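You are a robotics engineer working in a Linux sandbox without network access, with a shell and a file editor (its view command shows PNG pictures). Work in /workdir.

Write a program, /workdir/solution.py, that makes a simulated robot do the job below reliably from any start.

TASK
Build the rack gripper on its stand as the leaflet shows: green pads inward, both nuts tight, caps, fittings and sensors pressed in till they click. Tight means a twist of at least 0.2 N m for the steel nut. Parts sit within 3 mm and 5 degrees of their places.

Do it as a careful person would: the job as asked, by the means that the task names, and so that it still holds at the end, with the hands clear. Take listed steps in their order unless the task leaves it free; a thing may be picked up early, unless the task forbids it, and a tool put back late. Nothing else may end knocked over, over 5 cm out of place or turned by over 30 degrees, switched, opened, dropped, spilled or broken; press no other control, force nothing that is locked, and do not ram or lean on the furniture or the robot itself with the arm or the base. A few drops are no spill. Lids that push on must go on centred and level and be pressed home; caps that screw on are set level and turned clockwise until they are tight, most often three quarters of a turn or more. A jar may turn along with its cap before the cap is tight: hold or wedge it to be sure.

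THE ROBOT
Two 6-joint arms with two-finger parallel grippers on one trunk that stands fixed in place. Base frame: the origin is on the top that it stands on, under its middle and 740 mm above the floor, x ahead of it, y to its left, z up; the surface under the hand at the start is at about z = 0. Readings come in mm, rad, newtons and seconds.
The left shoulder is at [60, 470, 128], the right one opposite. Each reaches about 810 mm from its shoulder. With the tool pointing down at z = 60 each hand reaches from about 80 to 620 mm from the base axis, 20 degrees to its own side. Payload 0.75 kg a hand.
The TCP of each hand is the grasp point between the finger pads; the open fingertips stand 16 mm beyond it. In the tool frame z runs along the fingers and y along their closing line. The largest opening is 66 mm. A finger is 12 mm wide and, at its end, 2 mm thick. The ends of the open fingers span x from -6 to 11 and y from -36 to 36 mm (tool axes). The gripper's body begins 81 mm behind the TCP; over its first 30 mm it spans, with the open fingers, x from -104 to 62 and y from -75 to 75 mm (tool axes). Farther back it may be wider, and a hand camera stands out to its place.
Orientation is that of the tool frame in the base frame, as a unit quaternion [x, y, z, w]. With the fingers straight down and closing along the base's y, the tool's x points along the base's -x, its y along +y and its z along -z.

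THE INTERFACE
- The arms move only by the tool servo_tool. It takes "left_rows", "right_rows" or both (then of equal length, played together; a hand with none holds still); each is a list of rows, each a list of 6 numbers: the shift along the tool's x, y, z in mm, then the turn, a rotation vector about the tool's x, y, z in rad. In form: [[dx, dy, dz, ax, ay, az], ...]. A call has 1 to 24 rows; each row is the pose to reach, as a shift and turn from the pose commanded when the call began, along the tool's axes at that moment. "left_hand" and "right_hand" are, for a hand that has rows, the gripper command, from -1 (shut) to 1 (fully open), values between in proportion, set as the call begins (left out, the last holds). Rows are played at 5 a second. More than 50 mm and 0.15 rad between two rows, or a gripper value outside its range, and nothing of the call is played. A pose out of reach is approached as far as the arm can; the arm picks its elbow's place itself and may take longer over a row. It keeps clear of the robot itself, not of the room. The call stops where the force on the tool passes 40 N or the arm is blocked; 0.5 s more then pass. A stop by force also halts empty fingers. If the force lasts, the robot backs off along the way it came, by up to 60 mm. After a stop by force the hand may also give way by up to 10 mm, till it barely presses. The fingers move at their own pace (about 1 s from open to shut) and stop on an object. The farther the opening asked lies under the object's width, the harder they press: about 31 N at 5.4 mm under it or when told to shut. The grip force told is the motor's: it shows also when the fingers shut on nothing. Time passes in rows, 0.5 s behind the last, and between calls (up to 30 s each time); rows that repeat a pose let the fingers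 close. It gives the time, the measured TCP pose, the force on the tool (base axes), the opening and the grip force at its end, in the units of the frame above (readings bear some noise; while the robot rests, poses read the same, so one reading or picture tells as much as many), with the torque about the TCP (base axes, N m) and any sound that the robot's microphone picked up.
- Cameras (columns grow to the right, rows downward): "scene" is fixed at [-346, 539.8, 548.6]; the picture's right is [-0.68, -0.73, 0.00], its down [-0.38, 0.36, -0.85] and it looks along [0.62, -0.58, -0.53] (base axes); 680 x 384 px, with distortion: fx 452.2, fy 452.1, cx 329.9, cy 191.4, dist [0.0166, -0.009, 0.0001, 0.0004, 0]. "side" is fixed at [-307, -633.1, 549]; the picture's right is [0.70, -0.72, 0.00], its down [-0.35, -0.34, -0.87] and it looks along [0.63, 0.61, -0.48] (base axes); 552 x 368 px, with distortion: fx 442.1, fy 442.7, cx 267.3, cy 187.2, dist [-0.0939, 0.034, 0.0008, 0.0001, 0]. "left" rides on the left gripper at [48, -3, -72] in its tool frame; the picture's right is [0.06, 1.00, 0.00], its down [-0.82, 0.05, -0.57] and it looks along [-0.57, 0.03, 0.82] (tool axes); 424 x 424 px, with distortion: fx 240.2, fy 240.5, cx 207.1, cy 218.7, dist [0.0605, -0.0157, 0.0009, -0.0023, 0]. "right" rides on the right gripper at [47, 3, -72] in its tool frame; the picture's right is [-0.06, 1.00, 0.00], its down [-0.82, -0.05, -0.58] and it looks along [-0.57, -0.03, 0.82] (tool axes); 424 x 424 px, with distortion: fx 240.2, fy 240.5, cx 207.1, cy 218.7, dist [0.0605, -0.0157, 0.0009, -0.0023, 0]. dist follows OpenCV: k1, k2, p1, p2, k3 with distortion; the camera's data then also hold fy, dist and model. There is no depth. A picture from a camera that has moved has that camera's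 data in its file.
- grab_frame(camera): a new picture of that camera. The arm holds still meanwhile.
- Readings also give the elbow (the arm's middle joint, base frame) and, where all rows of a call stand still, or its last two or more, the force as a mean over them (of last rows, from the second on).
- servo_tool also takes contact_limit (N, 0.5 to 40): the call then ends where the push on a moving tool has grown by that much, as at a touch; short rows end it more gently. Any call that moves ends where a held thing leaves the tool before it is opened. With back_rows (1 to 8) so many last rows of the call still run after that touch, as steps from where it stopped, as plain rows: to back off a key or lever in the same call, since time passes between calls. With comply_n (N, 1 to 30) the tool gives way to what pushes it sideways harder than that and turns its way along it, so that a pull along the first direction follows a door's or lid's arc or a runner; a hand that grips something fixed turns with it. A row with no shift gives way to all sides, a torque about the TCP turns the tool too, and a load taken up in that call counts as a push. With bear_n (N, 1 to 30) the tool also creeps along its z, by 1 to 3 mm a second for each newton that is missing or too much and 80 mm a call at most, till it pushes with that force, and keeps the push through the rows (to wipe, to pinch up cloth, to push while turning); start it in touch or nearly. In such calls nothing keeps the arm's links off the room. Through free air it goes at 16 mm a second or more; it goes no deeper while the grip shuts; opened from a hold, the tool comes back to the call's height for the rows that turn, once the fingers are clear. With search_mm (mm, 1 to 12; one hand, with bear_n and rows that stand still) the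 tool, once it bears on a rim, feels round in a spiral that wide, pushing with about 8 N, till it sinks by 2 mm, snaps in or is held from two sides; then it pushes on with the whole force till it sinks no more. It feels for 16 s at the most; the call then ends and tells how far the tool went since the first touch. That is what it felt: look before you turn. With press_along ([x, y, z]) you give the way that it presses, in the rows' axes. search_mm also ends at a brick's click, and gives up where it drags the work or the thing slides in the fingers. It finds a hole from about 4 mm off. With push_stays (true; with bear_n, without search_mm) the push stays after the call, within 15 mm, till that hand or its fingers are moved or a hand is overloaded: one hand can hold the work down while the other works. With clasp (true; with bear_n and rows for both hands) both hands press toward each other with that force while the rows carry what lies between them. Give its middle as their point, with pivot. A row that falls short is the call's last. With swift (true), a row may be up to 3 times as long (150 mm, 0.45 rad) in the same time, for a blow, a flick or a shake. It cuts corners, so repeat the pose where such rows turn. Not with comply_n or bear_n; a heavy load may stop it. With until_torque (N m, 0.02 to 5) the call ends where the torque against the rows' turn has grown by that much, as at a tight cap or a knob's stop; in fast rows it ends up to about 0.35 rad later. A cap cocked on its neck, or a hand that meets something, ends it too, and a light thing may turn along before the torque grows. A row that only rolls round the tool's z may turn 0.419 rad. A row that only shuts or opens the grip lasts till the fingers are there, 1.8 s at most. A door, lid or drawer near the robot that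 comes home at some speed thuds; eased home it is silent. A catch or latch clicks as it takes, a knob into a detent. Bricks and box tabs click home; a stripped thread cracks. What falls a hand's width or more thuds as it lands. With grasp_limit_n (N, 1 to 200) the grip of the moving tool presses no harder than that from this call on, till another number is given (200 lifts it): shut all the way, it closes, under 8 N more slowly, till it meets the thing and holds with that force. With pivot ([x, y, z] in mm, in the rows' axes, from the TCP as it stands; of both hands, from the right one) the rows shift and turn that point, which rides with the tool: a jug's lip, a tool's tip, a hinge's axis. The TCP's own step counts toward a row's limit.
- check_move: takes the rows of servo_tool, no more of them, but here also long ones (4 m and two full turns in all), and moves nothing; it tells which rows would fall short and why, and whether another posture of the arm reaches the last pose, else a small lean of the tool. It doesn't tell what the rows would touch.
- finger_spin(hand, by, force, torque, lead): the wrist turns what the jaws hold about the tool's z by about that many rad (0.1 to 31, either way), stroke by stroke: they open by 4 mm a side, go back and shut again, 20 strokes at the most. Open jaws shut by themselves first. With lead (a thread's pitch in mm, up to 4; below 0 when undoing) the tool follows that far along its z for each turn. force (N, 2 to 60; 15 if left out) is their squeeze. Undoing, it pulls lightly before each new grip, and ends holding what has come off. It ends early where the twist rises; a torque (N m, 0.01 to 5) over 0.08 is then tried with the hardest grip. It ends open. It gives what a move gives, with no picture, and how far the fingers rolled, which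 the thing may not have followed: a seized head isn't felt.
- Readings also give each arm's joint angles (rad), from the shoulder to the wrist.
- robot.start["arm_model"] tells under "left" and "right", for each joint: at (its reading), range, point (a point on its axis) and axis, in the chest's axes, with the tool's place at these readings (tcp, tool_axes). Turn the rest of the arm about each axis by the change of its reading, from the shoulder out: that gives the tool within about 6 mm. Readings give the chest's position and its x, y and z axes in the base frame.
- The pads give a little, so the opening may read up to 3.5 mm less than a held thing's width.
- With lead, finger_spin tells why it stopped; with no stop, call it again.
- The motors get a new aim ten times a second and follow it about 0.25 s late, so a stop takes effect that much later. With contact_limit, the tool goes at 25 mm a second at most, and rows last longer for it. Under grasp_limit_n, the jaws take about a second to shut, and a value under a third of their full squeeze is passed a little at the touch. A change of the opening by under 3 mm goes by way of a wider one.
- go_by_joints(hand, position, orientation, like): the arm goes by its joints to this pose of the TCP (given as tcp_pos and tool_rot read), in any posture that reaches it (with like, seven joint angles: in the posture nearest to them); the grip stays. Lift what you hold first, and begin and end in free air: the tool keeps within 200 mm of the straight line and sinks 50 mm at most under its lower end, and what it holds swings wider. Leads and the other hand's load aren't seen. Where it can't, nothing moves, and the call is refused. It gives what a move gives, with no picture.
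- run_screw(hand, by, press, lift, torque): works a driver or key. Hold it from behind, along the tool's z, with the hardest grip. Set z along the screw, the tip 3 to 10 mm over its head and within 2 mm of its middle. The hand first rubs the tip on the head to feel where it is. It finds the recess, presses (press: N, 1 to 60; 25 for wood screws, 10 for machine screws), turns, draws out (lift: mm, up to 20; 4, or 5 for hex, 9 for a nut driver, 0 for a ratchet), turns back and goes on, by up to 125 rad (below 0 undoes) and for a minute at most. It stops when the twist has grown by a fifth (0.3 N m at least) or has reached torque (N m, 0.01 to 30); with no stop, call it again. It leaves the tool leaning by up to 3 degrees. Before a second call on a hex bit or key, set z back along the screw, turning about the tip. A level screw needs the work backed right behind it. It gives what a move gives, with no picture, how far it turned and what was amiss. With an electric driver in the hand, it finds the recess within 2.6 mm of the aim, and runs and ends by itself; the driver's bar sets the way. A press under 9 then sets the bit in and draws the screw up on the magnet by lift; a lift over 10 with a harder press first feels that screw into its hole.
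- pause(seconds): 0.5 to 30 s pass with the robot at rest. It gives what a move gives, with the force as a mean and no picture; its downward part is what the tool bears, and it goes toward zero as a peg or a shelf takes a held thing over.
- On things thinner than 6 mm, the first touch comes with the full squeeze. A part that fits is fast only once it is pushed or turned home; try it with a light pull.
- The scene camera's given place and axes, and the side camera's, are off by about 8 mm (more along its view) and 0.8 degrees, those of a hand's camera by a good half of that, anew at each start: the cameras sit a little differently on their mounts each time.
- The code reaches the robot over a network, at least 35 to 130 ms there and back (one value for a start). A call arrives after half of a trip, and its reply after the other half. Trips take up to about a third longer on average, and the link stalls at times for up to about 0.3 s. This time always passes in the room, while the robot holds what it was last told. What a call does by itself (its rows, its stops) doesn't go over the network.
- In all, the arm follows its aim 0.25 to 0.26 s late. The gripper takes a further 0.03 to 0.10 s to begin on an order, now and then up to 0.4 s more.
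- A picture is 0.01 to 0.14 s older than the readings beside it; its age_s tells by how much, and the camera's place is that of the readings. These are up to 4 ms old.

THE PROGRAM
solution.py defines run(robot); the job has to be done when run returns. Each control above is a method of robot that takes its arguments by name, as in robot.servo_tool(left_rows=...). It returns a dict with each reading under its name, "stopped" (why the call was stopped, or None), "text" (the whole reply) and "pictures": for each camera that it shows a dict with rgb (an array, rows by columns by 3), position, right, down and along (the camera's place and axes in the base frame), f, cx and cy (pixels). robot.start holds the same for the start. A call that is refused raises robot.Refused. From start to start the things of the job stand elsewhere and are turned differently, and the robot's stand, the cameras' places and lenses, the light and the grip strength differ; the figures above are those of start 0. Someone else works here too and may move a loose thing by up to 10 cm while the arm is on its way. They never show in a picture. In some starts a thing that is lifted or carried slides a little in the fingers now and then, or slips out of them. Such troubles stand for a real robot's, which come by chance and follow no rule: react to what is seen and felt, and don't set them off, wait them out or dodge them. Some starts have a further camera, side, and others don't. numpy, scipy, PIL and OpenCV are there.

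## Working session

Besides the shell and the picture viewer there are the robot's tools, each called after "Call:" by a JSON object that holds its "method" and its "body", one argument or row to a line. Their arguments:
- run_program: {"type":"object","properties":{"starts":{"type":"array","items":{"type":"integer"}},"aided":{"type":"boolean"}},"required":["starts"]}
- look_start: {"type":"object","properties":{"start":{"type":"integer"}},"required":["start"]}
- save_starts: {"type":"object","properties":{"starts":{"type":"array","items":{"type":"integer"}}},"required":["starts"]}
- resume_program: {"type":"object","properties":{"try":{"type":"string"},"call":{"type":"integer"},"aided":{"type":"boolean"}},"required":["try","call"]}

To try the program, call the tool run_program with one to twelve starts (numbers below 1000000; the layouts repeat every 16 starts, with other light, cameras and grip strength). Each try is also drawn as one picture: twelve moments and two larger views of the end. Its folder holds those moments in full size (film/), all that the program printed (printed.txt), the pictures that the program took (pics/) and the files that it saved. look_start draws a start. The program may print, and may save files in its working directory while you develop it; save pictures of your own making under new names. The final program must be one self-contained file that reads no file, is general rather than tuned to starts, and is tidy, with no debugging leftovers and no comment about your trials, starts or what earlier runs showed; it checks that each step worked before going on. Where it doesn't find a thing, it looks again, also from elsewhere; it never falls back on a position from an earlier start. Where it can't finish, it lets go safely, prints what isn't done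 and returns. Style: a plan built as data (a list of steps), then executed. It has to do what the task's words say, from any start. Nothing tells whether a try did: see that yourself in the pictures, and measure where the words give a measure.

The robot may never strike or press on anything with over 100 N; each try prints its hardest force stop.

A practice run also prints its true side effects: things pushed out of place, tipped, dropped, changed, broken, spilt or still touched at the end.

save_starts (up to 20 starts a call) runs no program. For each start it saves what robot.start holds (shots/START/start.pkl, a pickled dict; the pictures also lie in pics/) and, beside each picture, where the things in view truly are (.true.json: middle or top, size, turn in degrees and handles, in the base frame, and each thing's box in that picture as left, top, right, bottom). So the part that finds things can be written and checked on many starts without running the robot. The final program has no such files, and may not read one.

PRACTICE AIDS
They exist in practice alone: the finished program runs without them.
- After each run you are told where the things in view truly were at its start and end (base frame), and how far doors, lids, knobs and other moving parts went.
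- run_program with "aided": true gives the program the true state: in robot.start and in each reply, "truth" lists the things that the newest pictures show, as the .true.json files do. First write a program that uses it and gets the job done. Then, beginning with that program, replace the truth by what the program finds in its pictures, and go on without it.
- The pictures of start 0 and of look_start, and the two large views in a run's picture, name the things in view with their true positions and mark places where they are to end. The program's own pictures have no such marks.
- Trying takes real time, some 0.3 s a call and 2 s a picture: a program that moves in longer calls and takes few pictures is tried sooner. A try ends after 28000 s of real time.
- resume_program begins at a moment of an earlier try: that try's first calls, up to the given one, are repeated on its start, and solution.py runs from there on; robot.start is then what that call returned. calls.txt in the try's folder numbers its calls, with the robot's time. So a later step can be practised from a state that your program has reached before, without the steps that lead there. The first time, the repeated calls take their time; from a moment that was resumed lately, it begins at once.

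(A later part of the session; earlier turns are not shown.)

```bash
cd /workdir/dev; cat arm.py bench.py room.py
```

```text
# ---------------------------------------------------------------- arms

DOWN = np.diag([-1.0, 1.0, -1.0])
JOINT_LOW = np.array([-2.9, -1.7, 0.2, -2.8, 0.3, -2.95])
JOINT_HIGH = np.array([2.9, 1.17, 2.95, 2.8, 2.12, 2.95])
FRICTION_LAG = np.array([3.0, 18.0, 10.0, 4.5, 6.0, 4.5]) * 1e-3
LEAST_STEP = np.array([3.0, 12.0, 6.0, 0.0, 0.0, 4.0]) * 1e-3
FULL_OPENING = 66.0
HAND_LENGTH = 199.8
PAD = np.array([3.0, 0.0, 11.0])


class Trouble(Exception):
    """A step did not work."""


def tool_down(yaw=0.0, lean=0.0):
    """The tool's rotation with its camera looking toward yaw and its fingers leaning that way."""
    return about("z", yaw) @ about("y", -lean) @ DOWN


class Arm:
    """One arm: its joints as read and as commanded, and the corrections that give its true pose."""

    def __init__(self, robot, side, sounds):
        self.robot, self.side = robot, side
        self.shoulder = np.array([60.0, 470.0 if side == "left" else -470.0, 128.0])
        self.base, self.offsets = pose(self.shoulder), np.zeros(6)
        self.sounds, self.adrift = sounds, False
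        self.read(robot.start)
        self.aim = self.joints.copy()
        self.mount = inverse(self.read_pose(self.joints)) @ camera_frame(robot.start["pictures"][side])
        self.sag, self.load, self.parked = np.array([0, 0, 1.5e-3, 0, 2.5e-3, 0]), None, False

    @staticmethod
    def links(q):
        """The frames of the upper arm, the forearm, the wrist and the tool, from the shoulder."""
        upper = pose(rotation=turn([0, 0, q[0]]) @ turn([0, q[1], 0]))
        fore = upper @ pose((60, 0, 300), turn([0, q[2], 0]))
        wrist = fore @ pose((0, 0, 300), turn([0, 0, q[3]]) @ turn([0, q[4], 0]))
        return upper, fore, wrist, wrist @ pose((0, 0, HAND_LENGTH), turn([0, 0, q[5]]))

    @staticmethod
    def joints_for(frame):
        """The joint angles for a tool frame given from the shoulder; the arm is straight if it is too far."""
        wrist = frame[:3, 3] - HAND_LENGTH * frame[:3, 2]
        far, upper = norm(wrist), np.hypot(60, 300)
        azimuth, slope = np.arctan2(wrist[1], wrist[0]), np.arctan2(np.hypot(*wrist[:2]), wrist[2])
        raised = slope - np.arccos(np.clip((upper ** 2 + far ** 2 - 300 ** 2) / (2 * upper * far), -1, 1)) - np.arctan2(60, 300)
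        fore = slope + np.arccos(np.clip((300 ** 2 + far ** 2 - upper ** 2) / (600 * far), -1, 1))
        rest = (turn([0, 0, azimuth]) @ turn([0, fore, 0])).T @ frame[:3, :3]
        return np.array([azimuth, raised, fore - raised, np.arctan2(rest[1, 2], rest[0, 2]),
                         np.arccos(np.clip(rest[2, 2], -1, 1)), np.arctan2(rest[2, 1], -rest[2, 0])])

    def read_pose(self, q):
        return pose(self.shoulder) @ self.links(q)[3]

    def read_joints(self, frame):
        return self.joints_for(pose(-self.shoulder) @ frame)

    def tool(self, q=None):
        return self.base @ self.links((self.joints if q is None else q) + self.offsets)[3]

    def solve(self, frame):
        return self.joints_for(inverse(self.base) @ frame) - self.offsets

    def reaches(self, frame, least_bend=0.42):
        q = self.solve(frame)
        return bool((q > JOINT_LOW).all() and (q < JOINT_HIGH).all() and q[2] + self.offsets[2] > least_bend)

    def drawn_in(self, frame):
        """The frame moved toward the shoulder as far as the arm needs to reach it."""
        wrist = frame[:3, 3] - HAND_LENGTH * frame[:3, 2] - self.shoulder
        spare = np.sqrt(max(585 ** 2 - wrist[2] ** 2, 100 ** 2)) / norm(wrist[:2])
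        return pose(np.r_[wrist[:2] * min(spare - 1, 0), 0]) @ frame

    def twists(self, q):
        """How each joint moves the tool, as columns of shift at the origin and turn."""
        upper, fore, wrist, tool = (self.base @ link for link in self.links(q + self.offsets))
        axes = np.array([self.base[:3, 2], upper[:3, 1], fore[:3, 1], fore[:3, 2], wrist[:3, 1], tool[:3, 2]])
        points = np.array([link[:3, 3] for link in (upper, upper, fore, fore, wrist, tool)])
        return np.c_[np.cross(points, axes), axes].T

    def read(self, reply):
        value = lambda name: reply[f"{self.side}_{name}"]
        self.joints = self.read_joints(pose(value("tcp_pos"), Rotation.from_quat(value("tool_rot")).as_matrix()))
        self.force, self.torque = np.array(value("ft_force")), np.array(value("ft_torque"))
        self.opening, self.reply = value("grip_width"), reply
        self.sounds += re.findall("snap|click|pop", " ".join(re.findall("heard:.*", reply["text"])))

    def play(self, rows, opening=None, **options):
        """Plays rows of joint angles; tells whether all of them were reached."""
        if opening is not None:
            options[self.side + "_hand"] = float(np.clip(2 * opening / FULL_OPENING - 1, -1, 1))
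        for first in range(0, len(rows), 24):
            part, origin = rows[first:first + 24], self.read_pose(self.aim)
            options[self.side + "_rows"] = [difference(origin, self.read_pose(q)).tolist() for q in part]
            self.read(self.robot.servo_tool(**options))
            self.aim = np.array(part[-1])
            stopped = bool(self.reply["stopped"]) or "out of reach" in self.reply["text"]
            if stopped or "bear_n" in options:
                self.aim, self.adrift = self.joints.copy(), True
                return not stopped
        return True

    def relaxed(self):
        """The command that just bears the arm's own weight where it is."""
        return self.joints - self.lag(self.joints, 0.1 * np.sign(self.solve(raised(self.tool(), 3)) - self.joints))

    def anchor(self):
        """Sets the commanded pose in absolute terms again, after a call that chose its own."""
        if self.adrift:
            aim = self.relaxed()
            frame = self.read_pose(aim)
            try:
                self.read(self.robot.go_by_joints(hand=self.side, position=frame[:3, 3].tolist(),
                                                  orientation=Rotation.from_matrix(frame[:3, :3]).as_quat().tolist()))
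            except self.robot.Refused:
                return
            self.aim, self.adrift = aim, False

    def rows(self, corners, stride):
        """Rows from the first of these joint angles through the others, each at most a stride long."""
        path = corners[:1]
        for corner in corners[1:]:
            path += list(np.linspace(path[-1], corner, 9)[1:])
        frames = [self.read_pose(q) for q in path]
        steps = np.array([difference(a, b) for a, b in zip(frames, frames[1:])])
        lengths = np.maximum(np.linalg.norm(steps[:, :3], axis=1) / stride, np.linalg.norm(steps[:, 3:], axis=1) / 0.14)
        along = np.r_[0, np.cumsum(lengths + 1e-9)]
        marks = np.linspace(0, along[-1], int(np.ceil(along[-1])) + 1)[1:]
        return list(np.array([np.interp(marks, along, column) for column in np.array(path).T]).T)

    def line(self, start, end):
        """Joint angles along the straight way between two tool frames."""
        way = difference(start, end)
        count = int(norm(way[:3]) / 20) + 1
        return [self.solve(self.drawn_in(nudge(start, way * (k + 1) / count))) for k in range(count)]

    def lag(self, q, way):
        """How far the joints trail their command when they move that way: their sag and their friction."""
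        return self.sag + np.eye(6)[1] * 5e-5 * (norm(self.links(q)[2][:2, 3]) - 250) - way * FRICTION_LAG

    def leading(self, goal, point):
        """The command that brings a point of the tool to its goal against friction; sticky joints are spared small steps."""
        q, lag = self.solve(goal), self.joints - self.aim
        way = q - self.joints
        sliding = np.sign(way) * (lag - self.lag(q, np.sign(way))) < 0.6 * FRICTION_LAG
        spared = np.abs(way) < np.where(sliding, 0.3, 1) * LEAST_STEP
        moves = np.diag([1, 1, 0.3, 50, 50, 50]) @ adjoint(pose(-carry(goal, point))) @ self.twists(q)
        way[~spared] = np.linalg.lstsq(moves[:, ~spared], moves @ way, rcond=None)[0]
        edge = self.lag(q, np.sign(way) * np.minimum(0.6 + np.abs(way) / (8 * FRICTION_LAG), 0.9))
        lag = np.where(way > 0, np.minimum(lag, edge), np.maximum(lag, edge))
        return np.where(spared | (np.abs(way) < 0.001), self.aim, self.joints + way - lag)

    def roll(self, angle, pace=0.4, opening=None, **options):
        """Turns the last joint alone to an angle, by so many rad a row."""
        rows = list(np.linspace(self.aim, np.r_[self.aim[:5], angle], int(abs(angle - self.aim[5]) / pace) + 2)[1:])
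        return self.play(rows + rows[-1:], opening, **options)

    def follow(self, legs, opening=None):
        """Goes along legs, each some joint angles and a stride, with the command leading by the friction; halts between them."""
        here, rows = self.joints, [self.aim]
        for corners, stride in legs:
            aims = rows[-1:]
            for there in corners:
                way = np.clip((there - here) / 0.01, -0.85, 0.85)
                aims += [here - self.lag(here, way), there - self.lag(there, way)]
                here = there
            rows += self.rows(aims, stride) + aims[-1:]
        return self.play(rows[1:], opening)

    def rise(self, height):
        self.anchor()
        self.follow([(self.line(self.tool(), raised(self.tool(), height)), 12)])

    def shut(self):
        self.play([self.aim] * 6, 0)

    def release(self, opening):
        self.play([self.aim if self.adrift else self.relaxed()] * 3, opening)

    def rest(self):
        self.read(self.robot.pause(seconds=0.5))

    def picture(self):
        self.rest()
        return self.robot.grab_frame(camera=self.side)["pictures"][self.side]

    def miss(self, goal, point):
        """How far a point of the tool is off its goal, across and in height, and how far the tool is turned off it."""
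        tool = self.tool()
        way = carry(goal, point) - carry(tool, point)
        return np.array([norm(way[:2]), abs(way[2]), np.degrees(norm(turn_vector(goal[:3, :3] @ tool[:3, :3].T)))])

    def step(self, goal, point=PAD, stride=8, **options):
        """One step toward a tool frame; the joints that slide in it show how far they sag."""
        self.anchor()
        before, rows = self.joints, self.rows([self.aim, self.leading(goal, point)], stride)
        done, moved = self.play(rows + rows[-1:], **options), self.joints - before
        surprise = np.clip(self.joints - self.aim - self.lag(self.joints, np.sign(moved)), -FRICTION_LAG, FRICTION_LAG)
        self.sag = self.sag + 0.5 * surprise * (np.abs(moved) > 0.005) * done
        return done

    def settle(self, goal, point=PAD, within=(0.7, 1.5, 0.7), tries=7):
        """Steps toward a tool frame until the miss is within these bounds."""
        for _ in range(tries):
            if (self.miss(goal, point) < within).all() or not self.step(goal, point):
                break
        return self.miss(goal, point)


# ---------------------------------------------------------------- the bench

def about_pads(held, covariance):
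    """A covariance given at the finger pads, as that of a part held in this frame."""
    moves = adjoint(inverse(held) @ pose(PAD))
    return moves @ covariance @ moves.T


class Bench:
    """What is known of the table: the arms, the stand, the parts and whatever is in the way."""

    def __init__(self, robot):
        self.robot, self.sounds = robot, []
        self.arms = [Arm(robot, side, self.sounds) for side in ("left", "right")]
        self.tracker = Tracker(self.arms)
        self.finger_views = {arm: 0 for arm in self.arms}
        self.loose, self.built = [], {}
        self.clutter = Hull(np.zeros((1, 1, 1), bool), (0, 0, 0), (1, 1, 1))
        self.fixtures = [(MAST_FOOT, pose()), (MAST, pose((5, 0, 110), about("y", -19.8)))]
        self.fixtures += [(ARM_FOOT, upright(*arm.shoulder[:2])) for arm in self.arms]

    def resting(self):
        return [thing for thing in self.loose + list(self.built.values()) if thing.carrier is None]

    def bodies(self, without=None):
        return self.fixtures + [(thing.kind.shape, thing.frame) for thing in self.resting() if thing is not without]

    def set_stand(self, frame):
        self.built["stand"] = Thing(STAND)
        self.tracker.put(self.built["stand"], frame, spread((40, 40, 0.2), (0.05, 0.05, 6)))
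        self.fixtures += [(LEAFLET, frame @ upright(0, -175, 0, -90) @ pose(rotation=about("y", 30))), (HOLDER, frame @ upright(-205, -55))]

    def shoot(self, arm):
        shot = Shot(arm, arm.picture())
        self.tracker.moved(arm)
        if arm.load is None and self.finger_views[arm] < 4:
            self.finger_views[arm] += self.tracker.learn_mount(shot)
        return shot

    def screens(self, shot, thing):
        """The bodies that may hide a thing in a picture, with their frames in the camera."""
        back, held = inverse(shot.camera), shot.arm.load
        place = thing.frame if thing.carrier is None else shot.arm.tool(shot.joints) @ thing.frame
        near = [(other.kind.shape, back @ other.frame, -0.3) for other in self.resting()
                if other is not thing and norm(other.frame[:2, 3] - place[:2, 3]) < 170]
        return near + ([(held.kind.shape, inverse(shot.arm.mount) @ held.frame, 1.0)] if held not in (None, thing) else [])

    def find(self, shot, thing, slack=0.0):
        seen, _, covariance = self.tracker.expect(shot, thing)
        return shot.locate(thing.kind.shape, seen, covariance + slack, self.screens(shot, thing), thing.kind.coarse)

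    def sight(self, shot, thing, least=0.42, slack=None):
        """Matches a thing where it is expected, or within some slack of that, and learns from it if it is there."""
        match = self.find(shot, thing)
        if slack is not None and match.score < 0.7:
            wider = self.find(shot, thing, slack)
            if wider.score > max(match.score + 0.1, least):
                self.tracker.loosen(thing, slack)
                match = wider
        if match.score < least or match.count < 25:
            return False
        self.tracker.learn(shot, thing, match)
        return True

    def sight_guides(self, shot, more=None):
        """Matches the large bodies of the work, which tell where the hand is."""
        guides = [self.built[name] for name in ("stand", "housing") if name in self.built]
        return sum(self.sight(shot, thing) for thing in guides + [more] * (more not in guides + [None]))

    def sight_load(self, shot):
        """Matches the part in the hand, which may have slid in the fingers."""
        part = shot.arm.load
        self.tracker.loosen(part, about_pads(part.frame, spread((0.1, 0.05, 0.15), (0.05, 0.15, 0.05))))
        slack = spread((1.5, 0.3, 4), (1, 4, 1)) if part.kind.repeats else spread((0.5, 0.1, 4), 0.5)
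        return self.sight(shot, part, 0.3, about_pads(part.frame, slack))

    def route(self, arm, goal):
        """Joint angles to pass on the way to a tool frame, the lowest way that keeps clear of everything."""
        start, bodies = arm.tool(), self.bodies() + [(self.clutter, pose())]
        points = hand_skin(arm.opening)[::2]
        if arm.load:
            points = np.r_[points, carry(arm.load.frame, arm.load.kind.coarse.points)]
        best = (-1.0, None)
        for lift in (0, 25, 50, 80, 120, 160, 200):
            for detour in (False, True):
                level = max(start[2, 3], goal[2, 3]) + lift
                corners = [arm.solve(arm.drawn_in(raised(frame, level - frame[2, 3]))) for frame in (start, goal)]
                if detour:
                    middle = arm.tool(np.mean(corners, 0))
                    middle[:2, 3] += 0.4 * ((250, 0.6 * arm.shoulder[1]) - middle[:2, 3])
                    corners.insert(1, arm.solve(arm.drawn_in(raised(middle, level - middle[2, 3]))))
                path = np.concatenate([np.linspace(a, b, int(np.abs(a - b).max() / 0.05) + 2) for a, b in zip(corners, corners[1:])])
                cloud = np.concatenate([carry(arm.tool(q), points) for q in path])
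                room = min(clearance(cloud, bodies, 35), cloud[:, 2].min() - 60)
                best = max(best, (room, corners), key=lambda way: way[0]) if best[1] else (room, corners)
                if room > 28:
                    return corners
        return best[1]

    def room_to_open(self, arm, part):
        """The widest opening with which the hand can let go of a part and rise."""
        for spare in (30, 22, 14):
            opening = min(part.kind.width + spare, FULL_OPENING)
            fingers = carry(arm.tool(), np.concatenate(both_fingers(FINGER_SKIN, opening)))
            if clearance(swept(fingers + (0, 0, 2), 40), self.bodies(part), 4) > 3.5:
                return opening
        return part.kind.width + 8

    def travel(self, arm, goal, opening=None):
        for other in self.arms:
            if other is not arm and not other.parked:
                self.park(other)
        self.move(arm, goal, opening)

    def move(self, arm, goal, opening=None):
        """Goes up, across and down to a tool frame."""
        arm.anchor()
        goal = arm.drawn_in(goal)
        top, *across = self.route(arm, goal)
        legs = [(arm.line(arm.tool(), arm.tool(top)), 30), (across, 30 if arm.load else 46), (arm.line(arm.tool(across[-1]), goal), 30)]
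        arm.parked = False
        if not arm.follow(legs, opening):
            raise Trouble(f"the {arm.side} arm was stopped on its way")

    def park(self, arm):
        outward = np.sign(arm.shoulder[1])
        self.move(arm, pose((250, 400 * outward, 270), tool_down(-20 * outward)))
        arm.parked = True


# ---------------------------------------------------------------- room for the hands

MAST_FOOT = Shape([rod(106, 0, 52), rod(80, 52, 115)], step=50)
MAST = Shape([rod(44, 0, 480)], step=50)
ARM_FOOT = Shape([rod(250, 0, 22), rod(125, 22, 85), rod(100, 85, 190), box(-205, -60, -55, 55, 0, 65)], step=50)
LEAFLET = Shape([box(0, 3, -210, 210, 0, 297)], step=12)
HOLDER = Shape([slab(136, 32, 0, 18)], step=4)


class Hull:
    """A body given by the filled cells of a grid."""

    def __init__(self, filled, corner, cell):
        self.corner, self.cell = np.array(corner, float), np.array(cell, float)
        self.low, self.high = self.corner, self.corner + self.cell * filled.shape
        self.gaps = np.float32(distance_transform_edt(~filled, cell)) if filled.any() else np.full(filled.shape, np.inf)

    def gap(self, points):
        cells = np.round((points - self.corner) / self.cell)
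        within = cells.clip(0, np.array(self.gaps.shape) - 1)
        return self.gaps[tuple(within.astype(int).T)] + np.linalg.norm((cells - within) * self.cell, axis=1)


def skin(low, high, step):
    """Points on the faces of a box."""
    axes = [np.linspace(a, b, int(np.ceil((b - a) / step)) + 1) for a, b in zip(low, high)]
    points = np.stack(np.meshgrid(*axes), -1).reshape(-1, 3)
    return points[((points == low) | (points == high)).any(1)]


def finger_skin():
    levels = np.array([[16.3, -2, 10, 2.2], [10, -5, 11, 4.5], [-2, -8, 14, 9.5], [-40, -21, 24, 19], [-52, -25, 29, 19], [-81, -25, 29, 19]])
    rings = []
    for z in np.r_[16.3:-10:-3.5, -14:-82:-7]:
        x0, x1, thick = (np.interp(-z, -levels[:, 0], levels[:, k]) for k in (1, 2, 3))
        inner = np.interp(-z, (-16, 50), (0, 5.5))
        rings.append(skin((x0, inner, z), (x1, max(thick, inner), z), 5 if z > -10 else 10))
    return np.concatenate(rings)


FINGER_SKIN = finger_skin()
PALM_SKIN = np.concatenate([skin((-25, -75, -112), (25, 75, -72), 13), skin((-104, -28, -135), (-25, 28, -84), 14),
                            skin((30, -15, -100), (62, 15, -62), 11), skin((-36, -36, -235), (36, 36, -112), 24)])


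def hand_skin(opening):
    return np.concatenate(both_fingers(FINGER_SKIN, opening) + [PALM_SKIN])


def clearance(points, bodies, enough=30.0):
    """The least distance of the points from the bodies, each a shape and its frame."""
    for shape, frame in bodies:
        local = carry(inverse(frame), points)
        near = local[((local > shape.low - enough) & (local < shape.high + enough)).all(1)]
        if len(near):
            enough = min(enough, shape.gap(near).min())
    return enough


def swept(points, height):
    return np.concatenate([points + (0, 0, z) for z in np.linspace(0, height, int(height // 16) + 2)])
```

```bash
cd /workdir/dev; cat grasp.py work.py plan.py
```

```text
# ---------------------------------------------------------------- choosing a grasp

LEANS = (0, 10, -10, 20, -20)
STEEP_LEANS = LEANS + (30, -30, 40, -40)


def grasp_frame(kind, yaw, lean):
    """The tool's frame in that of a part; a leaning tool grips higher, so that its tips come no lower."""
    rise = 5 * (np.cos(np.radians(lean)) - 1) + 7 * abs(np.sin(np.radians(lean)))
    pad = PAD * (0, 1, 1) if kind is NUT else PAD
    return pose(kind.pinch + (0, 0, rise), tool_down(yaw, lean)) @ pose(-pad)


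def turned(frame, kind):
    """The frames that look the same as this one for a kind of part."""
    return [frame @ upright(0, 0, 0, yaw) for yaw in np.arange(0, 360, 360 / (kind.repeats or 24))]


def opening_for(kind, spare):
    return min(kind.width + spare, FULL_OPENING)


def awkwardness(arm, tool, rise, opening, bodies, clutter):
    """A cost of working at a tool frame and so many mm above it; infinite if the hand cannot get there."""
    if not (arm.reaches(tool) and arm.reaches(raised(tool, rise))):
        return np.inf
    fingers = np.concatenate(both_fingers(FINGER_SKIN, opening))
    tips = clearance(swept(carry(tool, fingers[fingers[:, 2] > 0]), rise), bodies, 8)
    cloud = swept(carry(tool, np.r_[fingers[fingers[:, 2] <= 0], PALM_SKIN]), rise + 20)
    hand = clearance(cloud, bodies, 16)
    if tips < 0.8 or hand < 2:
        return np.inf
    q, eye, pad = arm.solve(raised(tool, rise)), carry(raised(tool, 10), arm.mount[:3, 3]), carry(tool, [PAD, PAD / 3])
    hidden = any(shape.hides(carry(inverse(frame), pad), carry(inverse(frame), eye), 4).any()
                 for shape, frame in bodies if shape is FINGER.shape)
    crowding = 2 / tips + 12 / hand + 0.3 * max(20 - clutter.gap(cloud).min(), 0)
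    return 4 * hidden + crowding + 12 * max(0.95 - q[2], 0) + 4 * max(abs(q[5]) - 2.5, 0) + 4 * max(0.6 - q[4], 0)


class Transfer:
    """A way to carry a part: the arm, its tool in the part's frame, and the frames of the part at both ends."""

    def __init__(self, cost, arm, part, grasp, turn_at_start, end):
        self.cost, self.arm, self.part, self.grasp, self.turn_at_start, self.end = cost, arm, part, grasp, turn_at_start, end


def transfers(bench, part, ends, rise, leans, origin=None):
    """The ways to carry a part to one of these frames, coming down there from so many mm above; the best comes first."""
    kind, bodies, ways = part.kind, bench.bodies(part), []
    origin = part.frame if origin is None else origin
    for arm in bench.arms:
        for lean in leans:
            for yaw in (0, 180) if kind in (HOUSING, JAW) else (0,):
                grasp = grasp_frame(kind, yaw, lean)
                if clearance(carry(grasp, PALM_SKIN), [(kind.shape, pose())]) < 9:
                    continue
                cost, start = min(((awkwardness(arm, frame @ grasp, 15, opening_for(kind, 16), bodies, bench.clutter), frame)
                                   for frame in turned(origin, kind)), key=lambda way: way[0])
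                if cost < np.inf:
                    more, end = min(((awkwardness(arm, frame @ grasp, rise, opening_for(kind, 8), bodies, bench.clutter), frame)
                                     for frame in ends), key=lambda way: way[0])
                    ways.append(Transfer(cost + more + (lean / 12) ** 2, arm, part, grasp, inverse(origin) @ start, end))
    return sorted((way for way in ways if way.cost < np.inf), key=lambda way: way.cost)


def free_spots(bench, part):
    """Frames on the table between the arms at which a part has room, the best first."""
    bodies, size = bench.bodies(part) + [(bench.clutter, pose())], np.hypot(*np.maximum(part.kind.shape.high, -part.kind.shape.low)[:2])
    spots = [(x, y) for x in range(110, 480, 20) for y in range(-200, 201, 20)]
    rooms = [clearance(np.array([[x, y, z] for z in (5, 30, 60, 90)]), bodies, size + 55) - size for x, y in spots]
    merits = [room - 0.3 * max(max(np.hypot(*(spot - arm.shoulder[:2])) for arm in bench.arms) - 530, 0)
              for spot, room in zip(spots, rooms)]
    chosen = []
    for index in np.argsort(merits)[::-1]:
        if rooms[index] > 14 and len(chosen) < 6 and all(norm(np.subtract(spots[index], spot)) > 45 for spot in chosen):
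            chosen.append(spots[index])
    return [upright(x, y, 0, yaw) for x, y in chosen for yaw in (range(0, 360 // part.kind.repeats, 45) if part.kind.repeats else (0,))]


def relay(bench, part, ends, rise, leans):
    """The best way to carry a part to a spot on the table from which it can be carried on to one of these frames."""
    best = None
    for spot in free_spots(bench, part):
        onward = transfers(bench, part, ends, rise, leans, spot)
        if onward and (best is None or onward[0].cost + 4.5 < best.cost):
            for way in transfers(bench, part, turned(spot, part.kind), 15, STEEP_LEANS)[:1]:
                way.cost += onward[0].cost + 2
                best = way if best is None or way.cost < best.cost else best
    return best


# ---------------------------------------------------------------- picking and placing

ROLL_RANGE = 2.85
LYING = spread((1.0, 1.0, 0.2), (0.05, 0.05, 1.0))
SEATED = spread((0.5, 0.5, 0.3), (0.3, 0.3, 0.6))
RIGID = spread(0.2, 0.3)
FINGER_SEAT = upright(45, 0, 21.5)
CAP_SEAT = upright(-8.5, 0, 10)


class Lost(Trouble):
    """A part is not where it was thought to be."""

    def __init__(self, arm, part):
        super().__init__(f"the {part.kind.name} is not where it was")
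        self.arm, self.part = arm, part


def downward(arm):
    return (-arm.tool()[2, :3]).tolist()


def over_part(way, height):
    return raised(way.part.frame @ way.turn_at_start @ way.grasp, height)


def hover(bench, way, witness, doubt):
    """Brings the open hand over a part and looks at a witness of its place: the part itself, or one fixed on it."""
    arm = way.arm
    bench.travel(arm, over_part(way, 80), opening_for(way.part.kind, 16))
    shot = bench.shoot(arm)
    bench.sight_guides(shot)
    bench.tracker.loosen(witness, doubt)
    if not bench.sight(shot, witness, 0.35):
        raise Lost(arm, witness)
    if witness in bench.loose: say('   likeness', witness.kind.name, Map([Glance(shot)]).suits(witness))
    for other in bench.loose:
        if other is not way.part and norm(other.frame[:2, 3] - way.part.frame[:2, 3]) < 90:
            bench.sight(shot, other, 0.5)


def take_hold(bench, way, witness):
    """Comes down on a part from over it and shuts the fingers on it."""
    arm, part, kind = way.arm, way.part, way.part.kind
    for height in (kind.rim + 10, kind.rim + 3):
        arm.step(over_part(way, height))
    if not bench.sight(bench.shoot(arm), witness, 0.35):
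        raise Lost(arm, part)
    for height in (kind.rim - 2, kind.rim / 2, 2, 0):
        arm.step(over_part(way, height))
    say('pick miss', arm.settle(over_part(way, 0), within=(1.5, 1.3, 1.5), tries=3))
    if not bench.sight(bench.shoot(arm), witness, 0.25):
        raise Lost(arm, part)
    held = inverse(arm.tool()) @ part.frame @ way.turn_at_start
    arm.shut()
    if not kind.fits(arm.opening):
        arm.release(opening_for(kind, 16))
        raise Lost(arm, part)
    return held


def pick(bench, way):
    arm, part = way.arm, way.part
    hover(bench, way, part, LYING)
    slip = difference(pose(PAD), take_hold(bench, way, part) @ way.grasp @ pose(PAD))
    held = nudge(pose(PAD), slip * (1, 0, 1, 0, 1, 0)) @ pose(-PAD) @ inverse(way.grasp)
    bench.tracker.put(part, held, about_pads(held, spread((0.6, 0.3, 0.8), (0.6, 1.0, 0.6))), carrier=arm)
    arm.load = part
    arm.step(raised(arm.tool(), 30), stride=8)
    bench.sight_load(bench.shoot(arm))


class Placing:
    """Brings the part in a hand onto a seat that is given from a base."""

    def __init__(self, bench, arm, base, seat):
        self.bench, self.arm, self.part, self.base, self.seat = bench, arm, arm.load, base, seat

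    def goal(self, height):
        return raised(self.base.frame @ self.seat if self.base else self.seat, height) @ inverse(self.part.frame)

    def point(self):
        return carry(self.part.frame, self.part.kind.pinch * (1, 1, 0))

    def height(self):
        return (carry(self.arm.tool(), self.point()) - carry(self.goal(0), self.point()))[2]

    def look(self):
        shot = self.bench.shoot(self.arm)
        if not self.part.kind.fits(self.arm.opening):
            raise Trouble(f"the {self.part.kind.name} slipped out of the hand")
        self.bench.sight_load(shot)
        if self.base and self.base.kind in (JAW, FINGER):
            self.bench.tracker.loosen(self.base, spread((1, 0.3, 0.1), (0.1, 0.3, 0.3)))
        self.bench.sight_guides(shot, self.base)

    def align(self, height):
        """Comes down to a height over the seat in steps, which keeps the joints sliding one way, and looks in between."""
        self.bench.travel(self.arm, self.goal(height + 32))
        for attempt in range(4):
            for heights in ((18, 12), (8, 5, 2.5, 0)):
                self.look()
                for above in heights:
                    self.arm.step(self.goal(height + above), self.point())
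            miss = self.arm.miss(self.goal(height), self.point())
            say('align miss', miss)
            if (miss < (1.0 + 0.3 * attempt, 4.0, 1.5)).all():
                break
            self.arm.step(self.goal(height + 28), self.point())

    def push(self, force, rows=3, **options):
        self.arm.play([self.arm.aim] * rows, bear_n=force, press_along=downward(self.arm), **options)
        say('push at', round(self.height(), 1), self.arm.miss(self.goal(0), self.point()))

    def lower(self, floor=-1.5):
        """Comes down in short steps until the part stops."""
        stalls = 0
        while stalls < 2 and self.height() > floor + 1:
            before = self.height()
            self.arm.step(self.goal(max(before - 3, floor)), self.point())
            stalls = stalls + 1 if before - self.height() < 0.8 else 0
        say('lowered to', round(self.height(), 1), self.arm.miss(self.goal(0), self.point()))

    def astray(self):
        across, _, turned_off = self.arm.miss(self.goal(0), self.point())
        return across > 4.5 or turned_off > 4.5

    def insert(self, entry, depth, floor=-1.5, force=12):
        """Lowers the part and feels for the way in until it is less than some mm over its seat."""
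        for _ in range(4):
            self.align(entry + 2)
            self.lower(floor)
            for _ in range(3):
                if self.height() < depth or self.astray():
                    break
                self.push(force, search_mm=3)
            if self.height() < depth and not self.astray():
                return
            self.arm.rise(entry + 15 - self.height())
        raise Trouble(f"the {self.part.kind.name} did not go in")

    def let_go(self, doubt=SEATED, height=0.0):
        arm, part = self.arm, self.part
        arm.release(self.bench.room_to_open(arm, part))
        arm.load = None
        self.bench.tracker.put(part, raised(self.seat, height), doubt, base=self.base)
        arm.rise(max(part.kind.height + 15, 50))


def set_down(bench, arm, frame):
    placing = Placing(bench, arm, None, frame)
    bench.travel(arm, placing.goal(35))
    placing.look()
    for height in (20, 12, 6):
        arm.step(placing.goal(height), placing.point())
    placing.lower(-3)
    placing.let_go(spread((2, 2, 0.2), (0.05, 0.05, 2)))
    say('   set down'); bench.sight(bench.shoot(arm), placing.part); truth(bench, placing.part, True)


def put_aside(bench, part):
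    ways = [way for spot in free_spots(bench, part)[:4] for way in transfers(bench, part, turned(spot, part.kind), 15, STEEP_LEANS)]
    if not ways:
        raise Trouble(f"no way was found to move the {part.kind.name} aside")
    way = min(ways, key=lambda way: way.cost)
    pick(bench, way)
    set_down(bench, way.arm, way.end)


def neighbours(bench, part, within):
    """The smaller loose parts that stand on a part or this near to it, the nearest first."""
    gaps = {other: clearance(carry(other.frame, other.kind.shape.points), [(part.kind.shape, part.frame)], within)
            for other in bench.loose if other is not part and other.kind.width <= part.kind.width}
    return sorted((other for other, gap in gaps.items() if gap < within), key=gaps.get)


def fetch(bench, step):
    """Picks up a part for a step, by way of a spot between the arms if need be; what is in its way is put aside first."""
    base, leans = bench.built[step.base], (0,) if step.kind is NUT else LEANS
    parts = [part for part in bench.loose if part.kind is step.kind]
    if not parts:
        raise Trouble(f"no {step.kind.name} was found")
    for _ in range(5):
        ends = turned(base.frame @ step.seat, step.kind)
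        ways = [way for part in parts for way in transfers(bench, part, ends, step.entry + 8, leans)]
        relays = [] if any(way.cost < 7 for way in ways) else [relay(bench, part, ends, step.entry + 8, leans) for part in parts]
        way = min(ways + [way for way in relays if way], key=lambda way: way.cost, default=None)
        in_the_way = neighbours(bench, way.part, 9) if way else neighbours(bench, parts[0], 60)
        if in_the_way:
            put_aside(bench, in_the_way[0])
            continue
        if way is None:
            break
        direct = way in ways
        say('way', direct, way.arm.side, way.cost, 'lean', tilt_of(way.grasp @ pose(rotation=DOWN)), 'yaw', yaw_of(way.end @ way.grasp @ pose(rotation=DOWN)), way.part.frame[:3, 3], way.end[:3, 3])
        seat = inverse(base.frame) @ way.end
        pick(bench, way)
        if direct:
            return Placing(bench, way.arm, base, seat)
        set_down(bench, way.arm, way.end)
    raise Trouble(f"no way was found to carry the {step.kind.name}")


def centre(bench, step):
    """Slides a jaw along its runner to its place, if it is not there."""
    jaw, base = bench.built[step.name], bench.built[step.base]
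    finger, cap = (bench.built.get(step.name.replace("jaw", name)) for name in ("finger", "cap"))
    for _ in range(5):
        way = min(transfers(bench, jaw, [jaw.frame], 15, LEANS), key=lambda way: way.cost, default=None)
        if way is None:
            break
        hover(bench, way, finger or jaw, spread((2.5, 0.3, 0.1), (0.1, 0.1, 0.5)))
        if finger:
            bench.tracker.put(jaw, inverse(FINGER_SEAT), RIGID, base=finger)
            bench.tracker.put(cap, CAP_SEAT, RIGID, base=finger)
        arm, off = way.arm, carry(inverse(base.frame @ step.seat), jaw.frame[:3, 3])[0]
        say('jaw off', off, way.arm.side, way.cost); truth(bench, step)
        if abs(off) < 1.4:
            return
        held = take_hold(bench, way, finger or jaw)
        for _ in range(5):
            seat = base.frame @ step.seat
            off = carry(inverse(seat), (arm.tool() @ held)[:3, 3])[0]
            say('  off', off)
            if abs(off) < 0.7:
                break
            arm.step(pose(-off * seat[:3, 0]) @ arm.tool())
        arm.release(bench.room_to_open(arm, jaw))
        bench.tracker.put(jaw, step.seat @ pose((off, 0, 0)), SEATED, base=base)
        if finger:
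            bench.tracker.put(finger, FINGER_SEAT, RIGID, base=jaw)
        arm.rise(80)
    raise Trouble(f"the {step.name} did not slide to its place")


def finish(bench, step, placing, doubt=SEATED, height=0.0):
    placing.let_go(doubt, height)
    bench.loose.remove(placing.part)
    bench.built[step.name] = placing.part
    say('   check'); shot = bench.shoot(placing.arm)
    bench.sight_guides(shot)
    bench.sight(shot, placing.part, slack=spread((2, 2, 3), (3, 3, 3)))
    say('   CHECK', difference(placing.base.frame @ placing.seat, placing.part.frame) * (1, 1, 1, 57, 57, 57))


def mount(bench, step):
    placing = fetch(bench, step)
    placing.insert(step.entry, 3.2 if step.kind is COVER else 4.5, force=8 if step.kind is FINGER else 12)
    finish(bench, step, placing)


def press_in(bench, step):
    placing = fetch(bench, step)
    arm = placing.arm
    bench.sounds.clear()
    for _ in range(3):
        placing.align(step.entry + 2)
        placing.push(22, search_mm=3)
        if not bench.sounds and placing.height() < step.entry - 2 and not placing.astray():
            placing.push(28, rows=10)
        if bench.sounds:
            finish(bench, step, placing)
            return press_home(bench, step, placing)
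        arm.rise(step.entry + 15 - placing.height())
    raise Trouble(f"the {step.kind.name} did not click")


def press_home(bench, step, placing):
    """Presses on a part with the shut fingertips for as long as its catch has let go again."""
    arm, part = placing.arm, placing.part
    for force in (22, 26, 30, None):
        if bench.sounds[-1] != "pop":
            return
        if force is None:
            raise Trouble(f"the {step.kind.name} did not stay clicked")
        opening, tips = arm.opening, np.array([4.5, 0, 16])
        goal = lambda height: pose(carry(part.frame, (0, 0, part.kind.height + height)), arm.tool()[:3, :3]) @ pose(-tips)
        arm.step(goal(25), tips)
        arm.shut()
        for height in (16, 10, 6, 4):
            arm.step(goal(height), tips)
        arm.play([arm.aim] * 12, bear_n=force, press_along=downward(arm))
        arm.rise(40)
        arm.release(opening)


def screw_on(bench, step):
    placing = fetch(bench, step)
    placing.insert(step.entry, 7.7, 6.0, 6)
    finish(bench, step, placing, spread((0.5, 0.5, 2), 0.5), 6.0)
    tighten(bench, step, placing.arm)


def tighten(bench, step, arm):
    """Turns a nut stroke by stroke until it resists, then slowly up to its torque."""
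    nut, base, axis = bench.built[step.name], bench.built[step.base], PAD * (0, 0, 1)
    goal = lambda height: pose(carry(base.frame @ step.seat, (0, 0, height)), tool_down(yaw_of(arm.tool() @ pose(rotation=DOWN)))) @ pose(-axis)
    resists = False
    for _ in range(16):
        arm.roll(-ROLL_RANGE, opening=opening_for(NUT, 11))
        shot = bench.shoot(arm)
        bench.sight(shot, base)
        bench.tracker.loosen(nut, spread((0.1, 0.1, 1.5), 0.1))
        bench.sight(shot, nut)
        gap = carry(inverse(base.frame @ step.seat), nut.frame[:3, 3])[2]
        say('nut gap', gap)
        for height in (30, 22, 16, 12):
            arm.step(goal(max(gap, 0) + height), axis)
        say(arm.settle(goal(max(gap, 0) + 11), axis, (1.5, 2.0, 2.0), 3))
        arm.shut()
        if resists:
            stopped = not arm.roll(arm.aim[5] + 1.0, 0.045, until_torque=0.3)
        else:
            stopped = not arm.roll(ROLL_RANGE, until_torque=0.15)
        say('   M', arm.torque, 'q5', arm.joints[5], 'axis', carry(arm.tool(), axis))
        arm.release(opening_for(NUT, 7))
        arm.rise(30)
        if stopped and resists:
            return
        resists = stopped
    raise Trouble("the nut did not get tight")


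# ---------------------------------------------------------------- the plan

class Step:
    """An action on a part whose seat is given from a base and which starts to enter that seat so many mm above it."""

    def __init__(self, action, name, kind, base, seat, entry=0.0):
        self.action, self.name, self.kind, self.base, self.seat, self.entry = action, name, kind, base, seat, entry

    def __str__(self):
        return f"{self.action.__name__.replace('_', ' ')} the {self.name}"


def both(action, kind, base, seat, entry=0.0):
    return [Step(action, f"{end} {kind.name}", kind, base.format(end), seat(k), entry) for end, k in (("left", -1), ("right", 1))]


def jaw_seat(k):
    return upright(23.5 * k, 0, 8, 90 - 90 * k)


PLAN = [Step(mount, "wrist plate", PLATE, "stand", upright(0, 0, 34), 46),
        Step(mount, "housing", HOUSING, "stand", upright(0, 0, 44, 180), 36),
        Step(mount, "pinion", PINION, "housing", upright(0, 0, 8), 8),
        *both(mount, JAW, "housing", jaw_seat, 10),
        *both(centre, JAW, "housing", jaw_seat),
        Step(mount, "cover", COVER, "stand", upright(0, 0, 62), 18),
        *both(screw_on, NUT, "stand", lambda k: upright(-28 * k, 0, 70), 10),
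        *both(mount, FINGER, "{} jaw", lambda k: FINGER_SEAT, 19.5),
        *both(press_in, CAP, "{} finger", lambda k: CAP_SEAT, 9.5),
        *both(centre, JAW, "housing", jaw_seat),
        *both(press_in, FITTING, "housing", lambda k: upright(70 * k, -42, 4), 8.5),
        *both(press_in, SENSOR, "housing", lambda k: upright(70 * k, 42, 2), 11)]


def empty_hands(bench):
    """Sets down whatever a hand still holds; tells whether there was such a thing."""
    for arm in bench.arms:
        part = arm.load
        if part and part.kind.fits(arm.opening):
            held = inverse(part.frame)
            ends = [end for spot in free_spots(bench, part) for end in turned(spot, part.kind)]
            end = min(ends, key=lambda end: awkwardness(arm, end @ held, 15, opening_for(part.kind, 8), bench.bodies(), bench.clutter))
            set_down(bench, arm, end)
            return True
        if part:
            bench.loose.remove(part)
            arm.load = None
    return False


def attempt(bench, step):
    """Carries out a step, and after a trouble looks for the part again and repeats the step."""
    surveys = 0
    for tries_left in range(4, -1, -1):
        try:
            return step.action(bench, step)
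        except Trouble as trouble:
            say('TROUBLE', trouble); truth(bench, step, True); bench.glances = None; checkpoint(bench, 'trouble')
            if not tries_left or surveys:
                raise
            if isinstance(trouble, Lost) and trouble.part in bench.loose:
                find_again(bench, trouble.arm, trouble.part)
            elif not empty_hands(bench) and step.name not in bench.built:
                survey(bench); surveys += 1


def run(robot):
    robot = Counted(robot)
    bench = restore(robot, RESUME) if RESUME else Bench(robot)
    if not RESUME:
        find_stand(bench); survey(bench); bench.done = 0; checkpoint(bench, 'survey'); del bench.glances
    for step in PLAN[bench.done:UPTO]:
        say('#####', step)
        try: attempt(bench, step)
        except Trouble as t:
            print('FAILED', step, t); empty_hands(bench)
            if step.action not in (press_in, centre): break
        bench.done += 1; truth(bench, step); bench.glances = None; checkpoint(bench, str(step))
    for arm in bench.arms: bench.park(arm)
```

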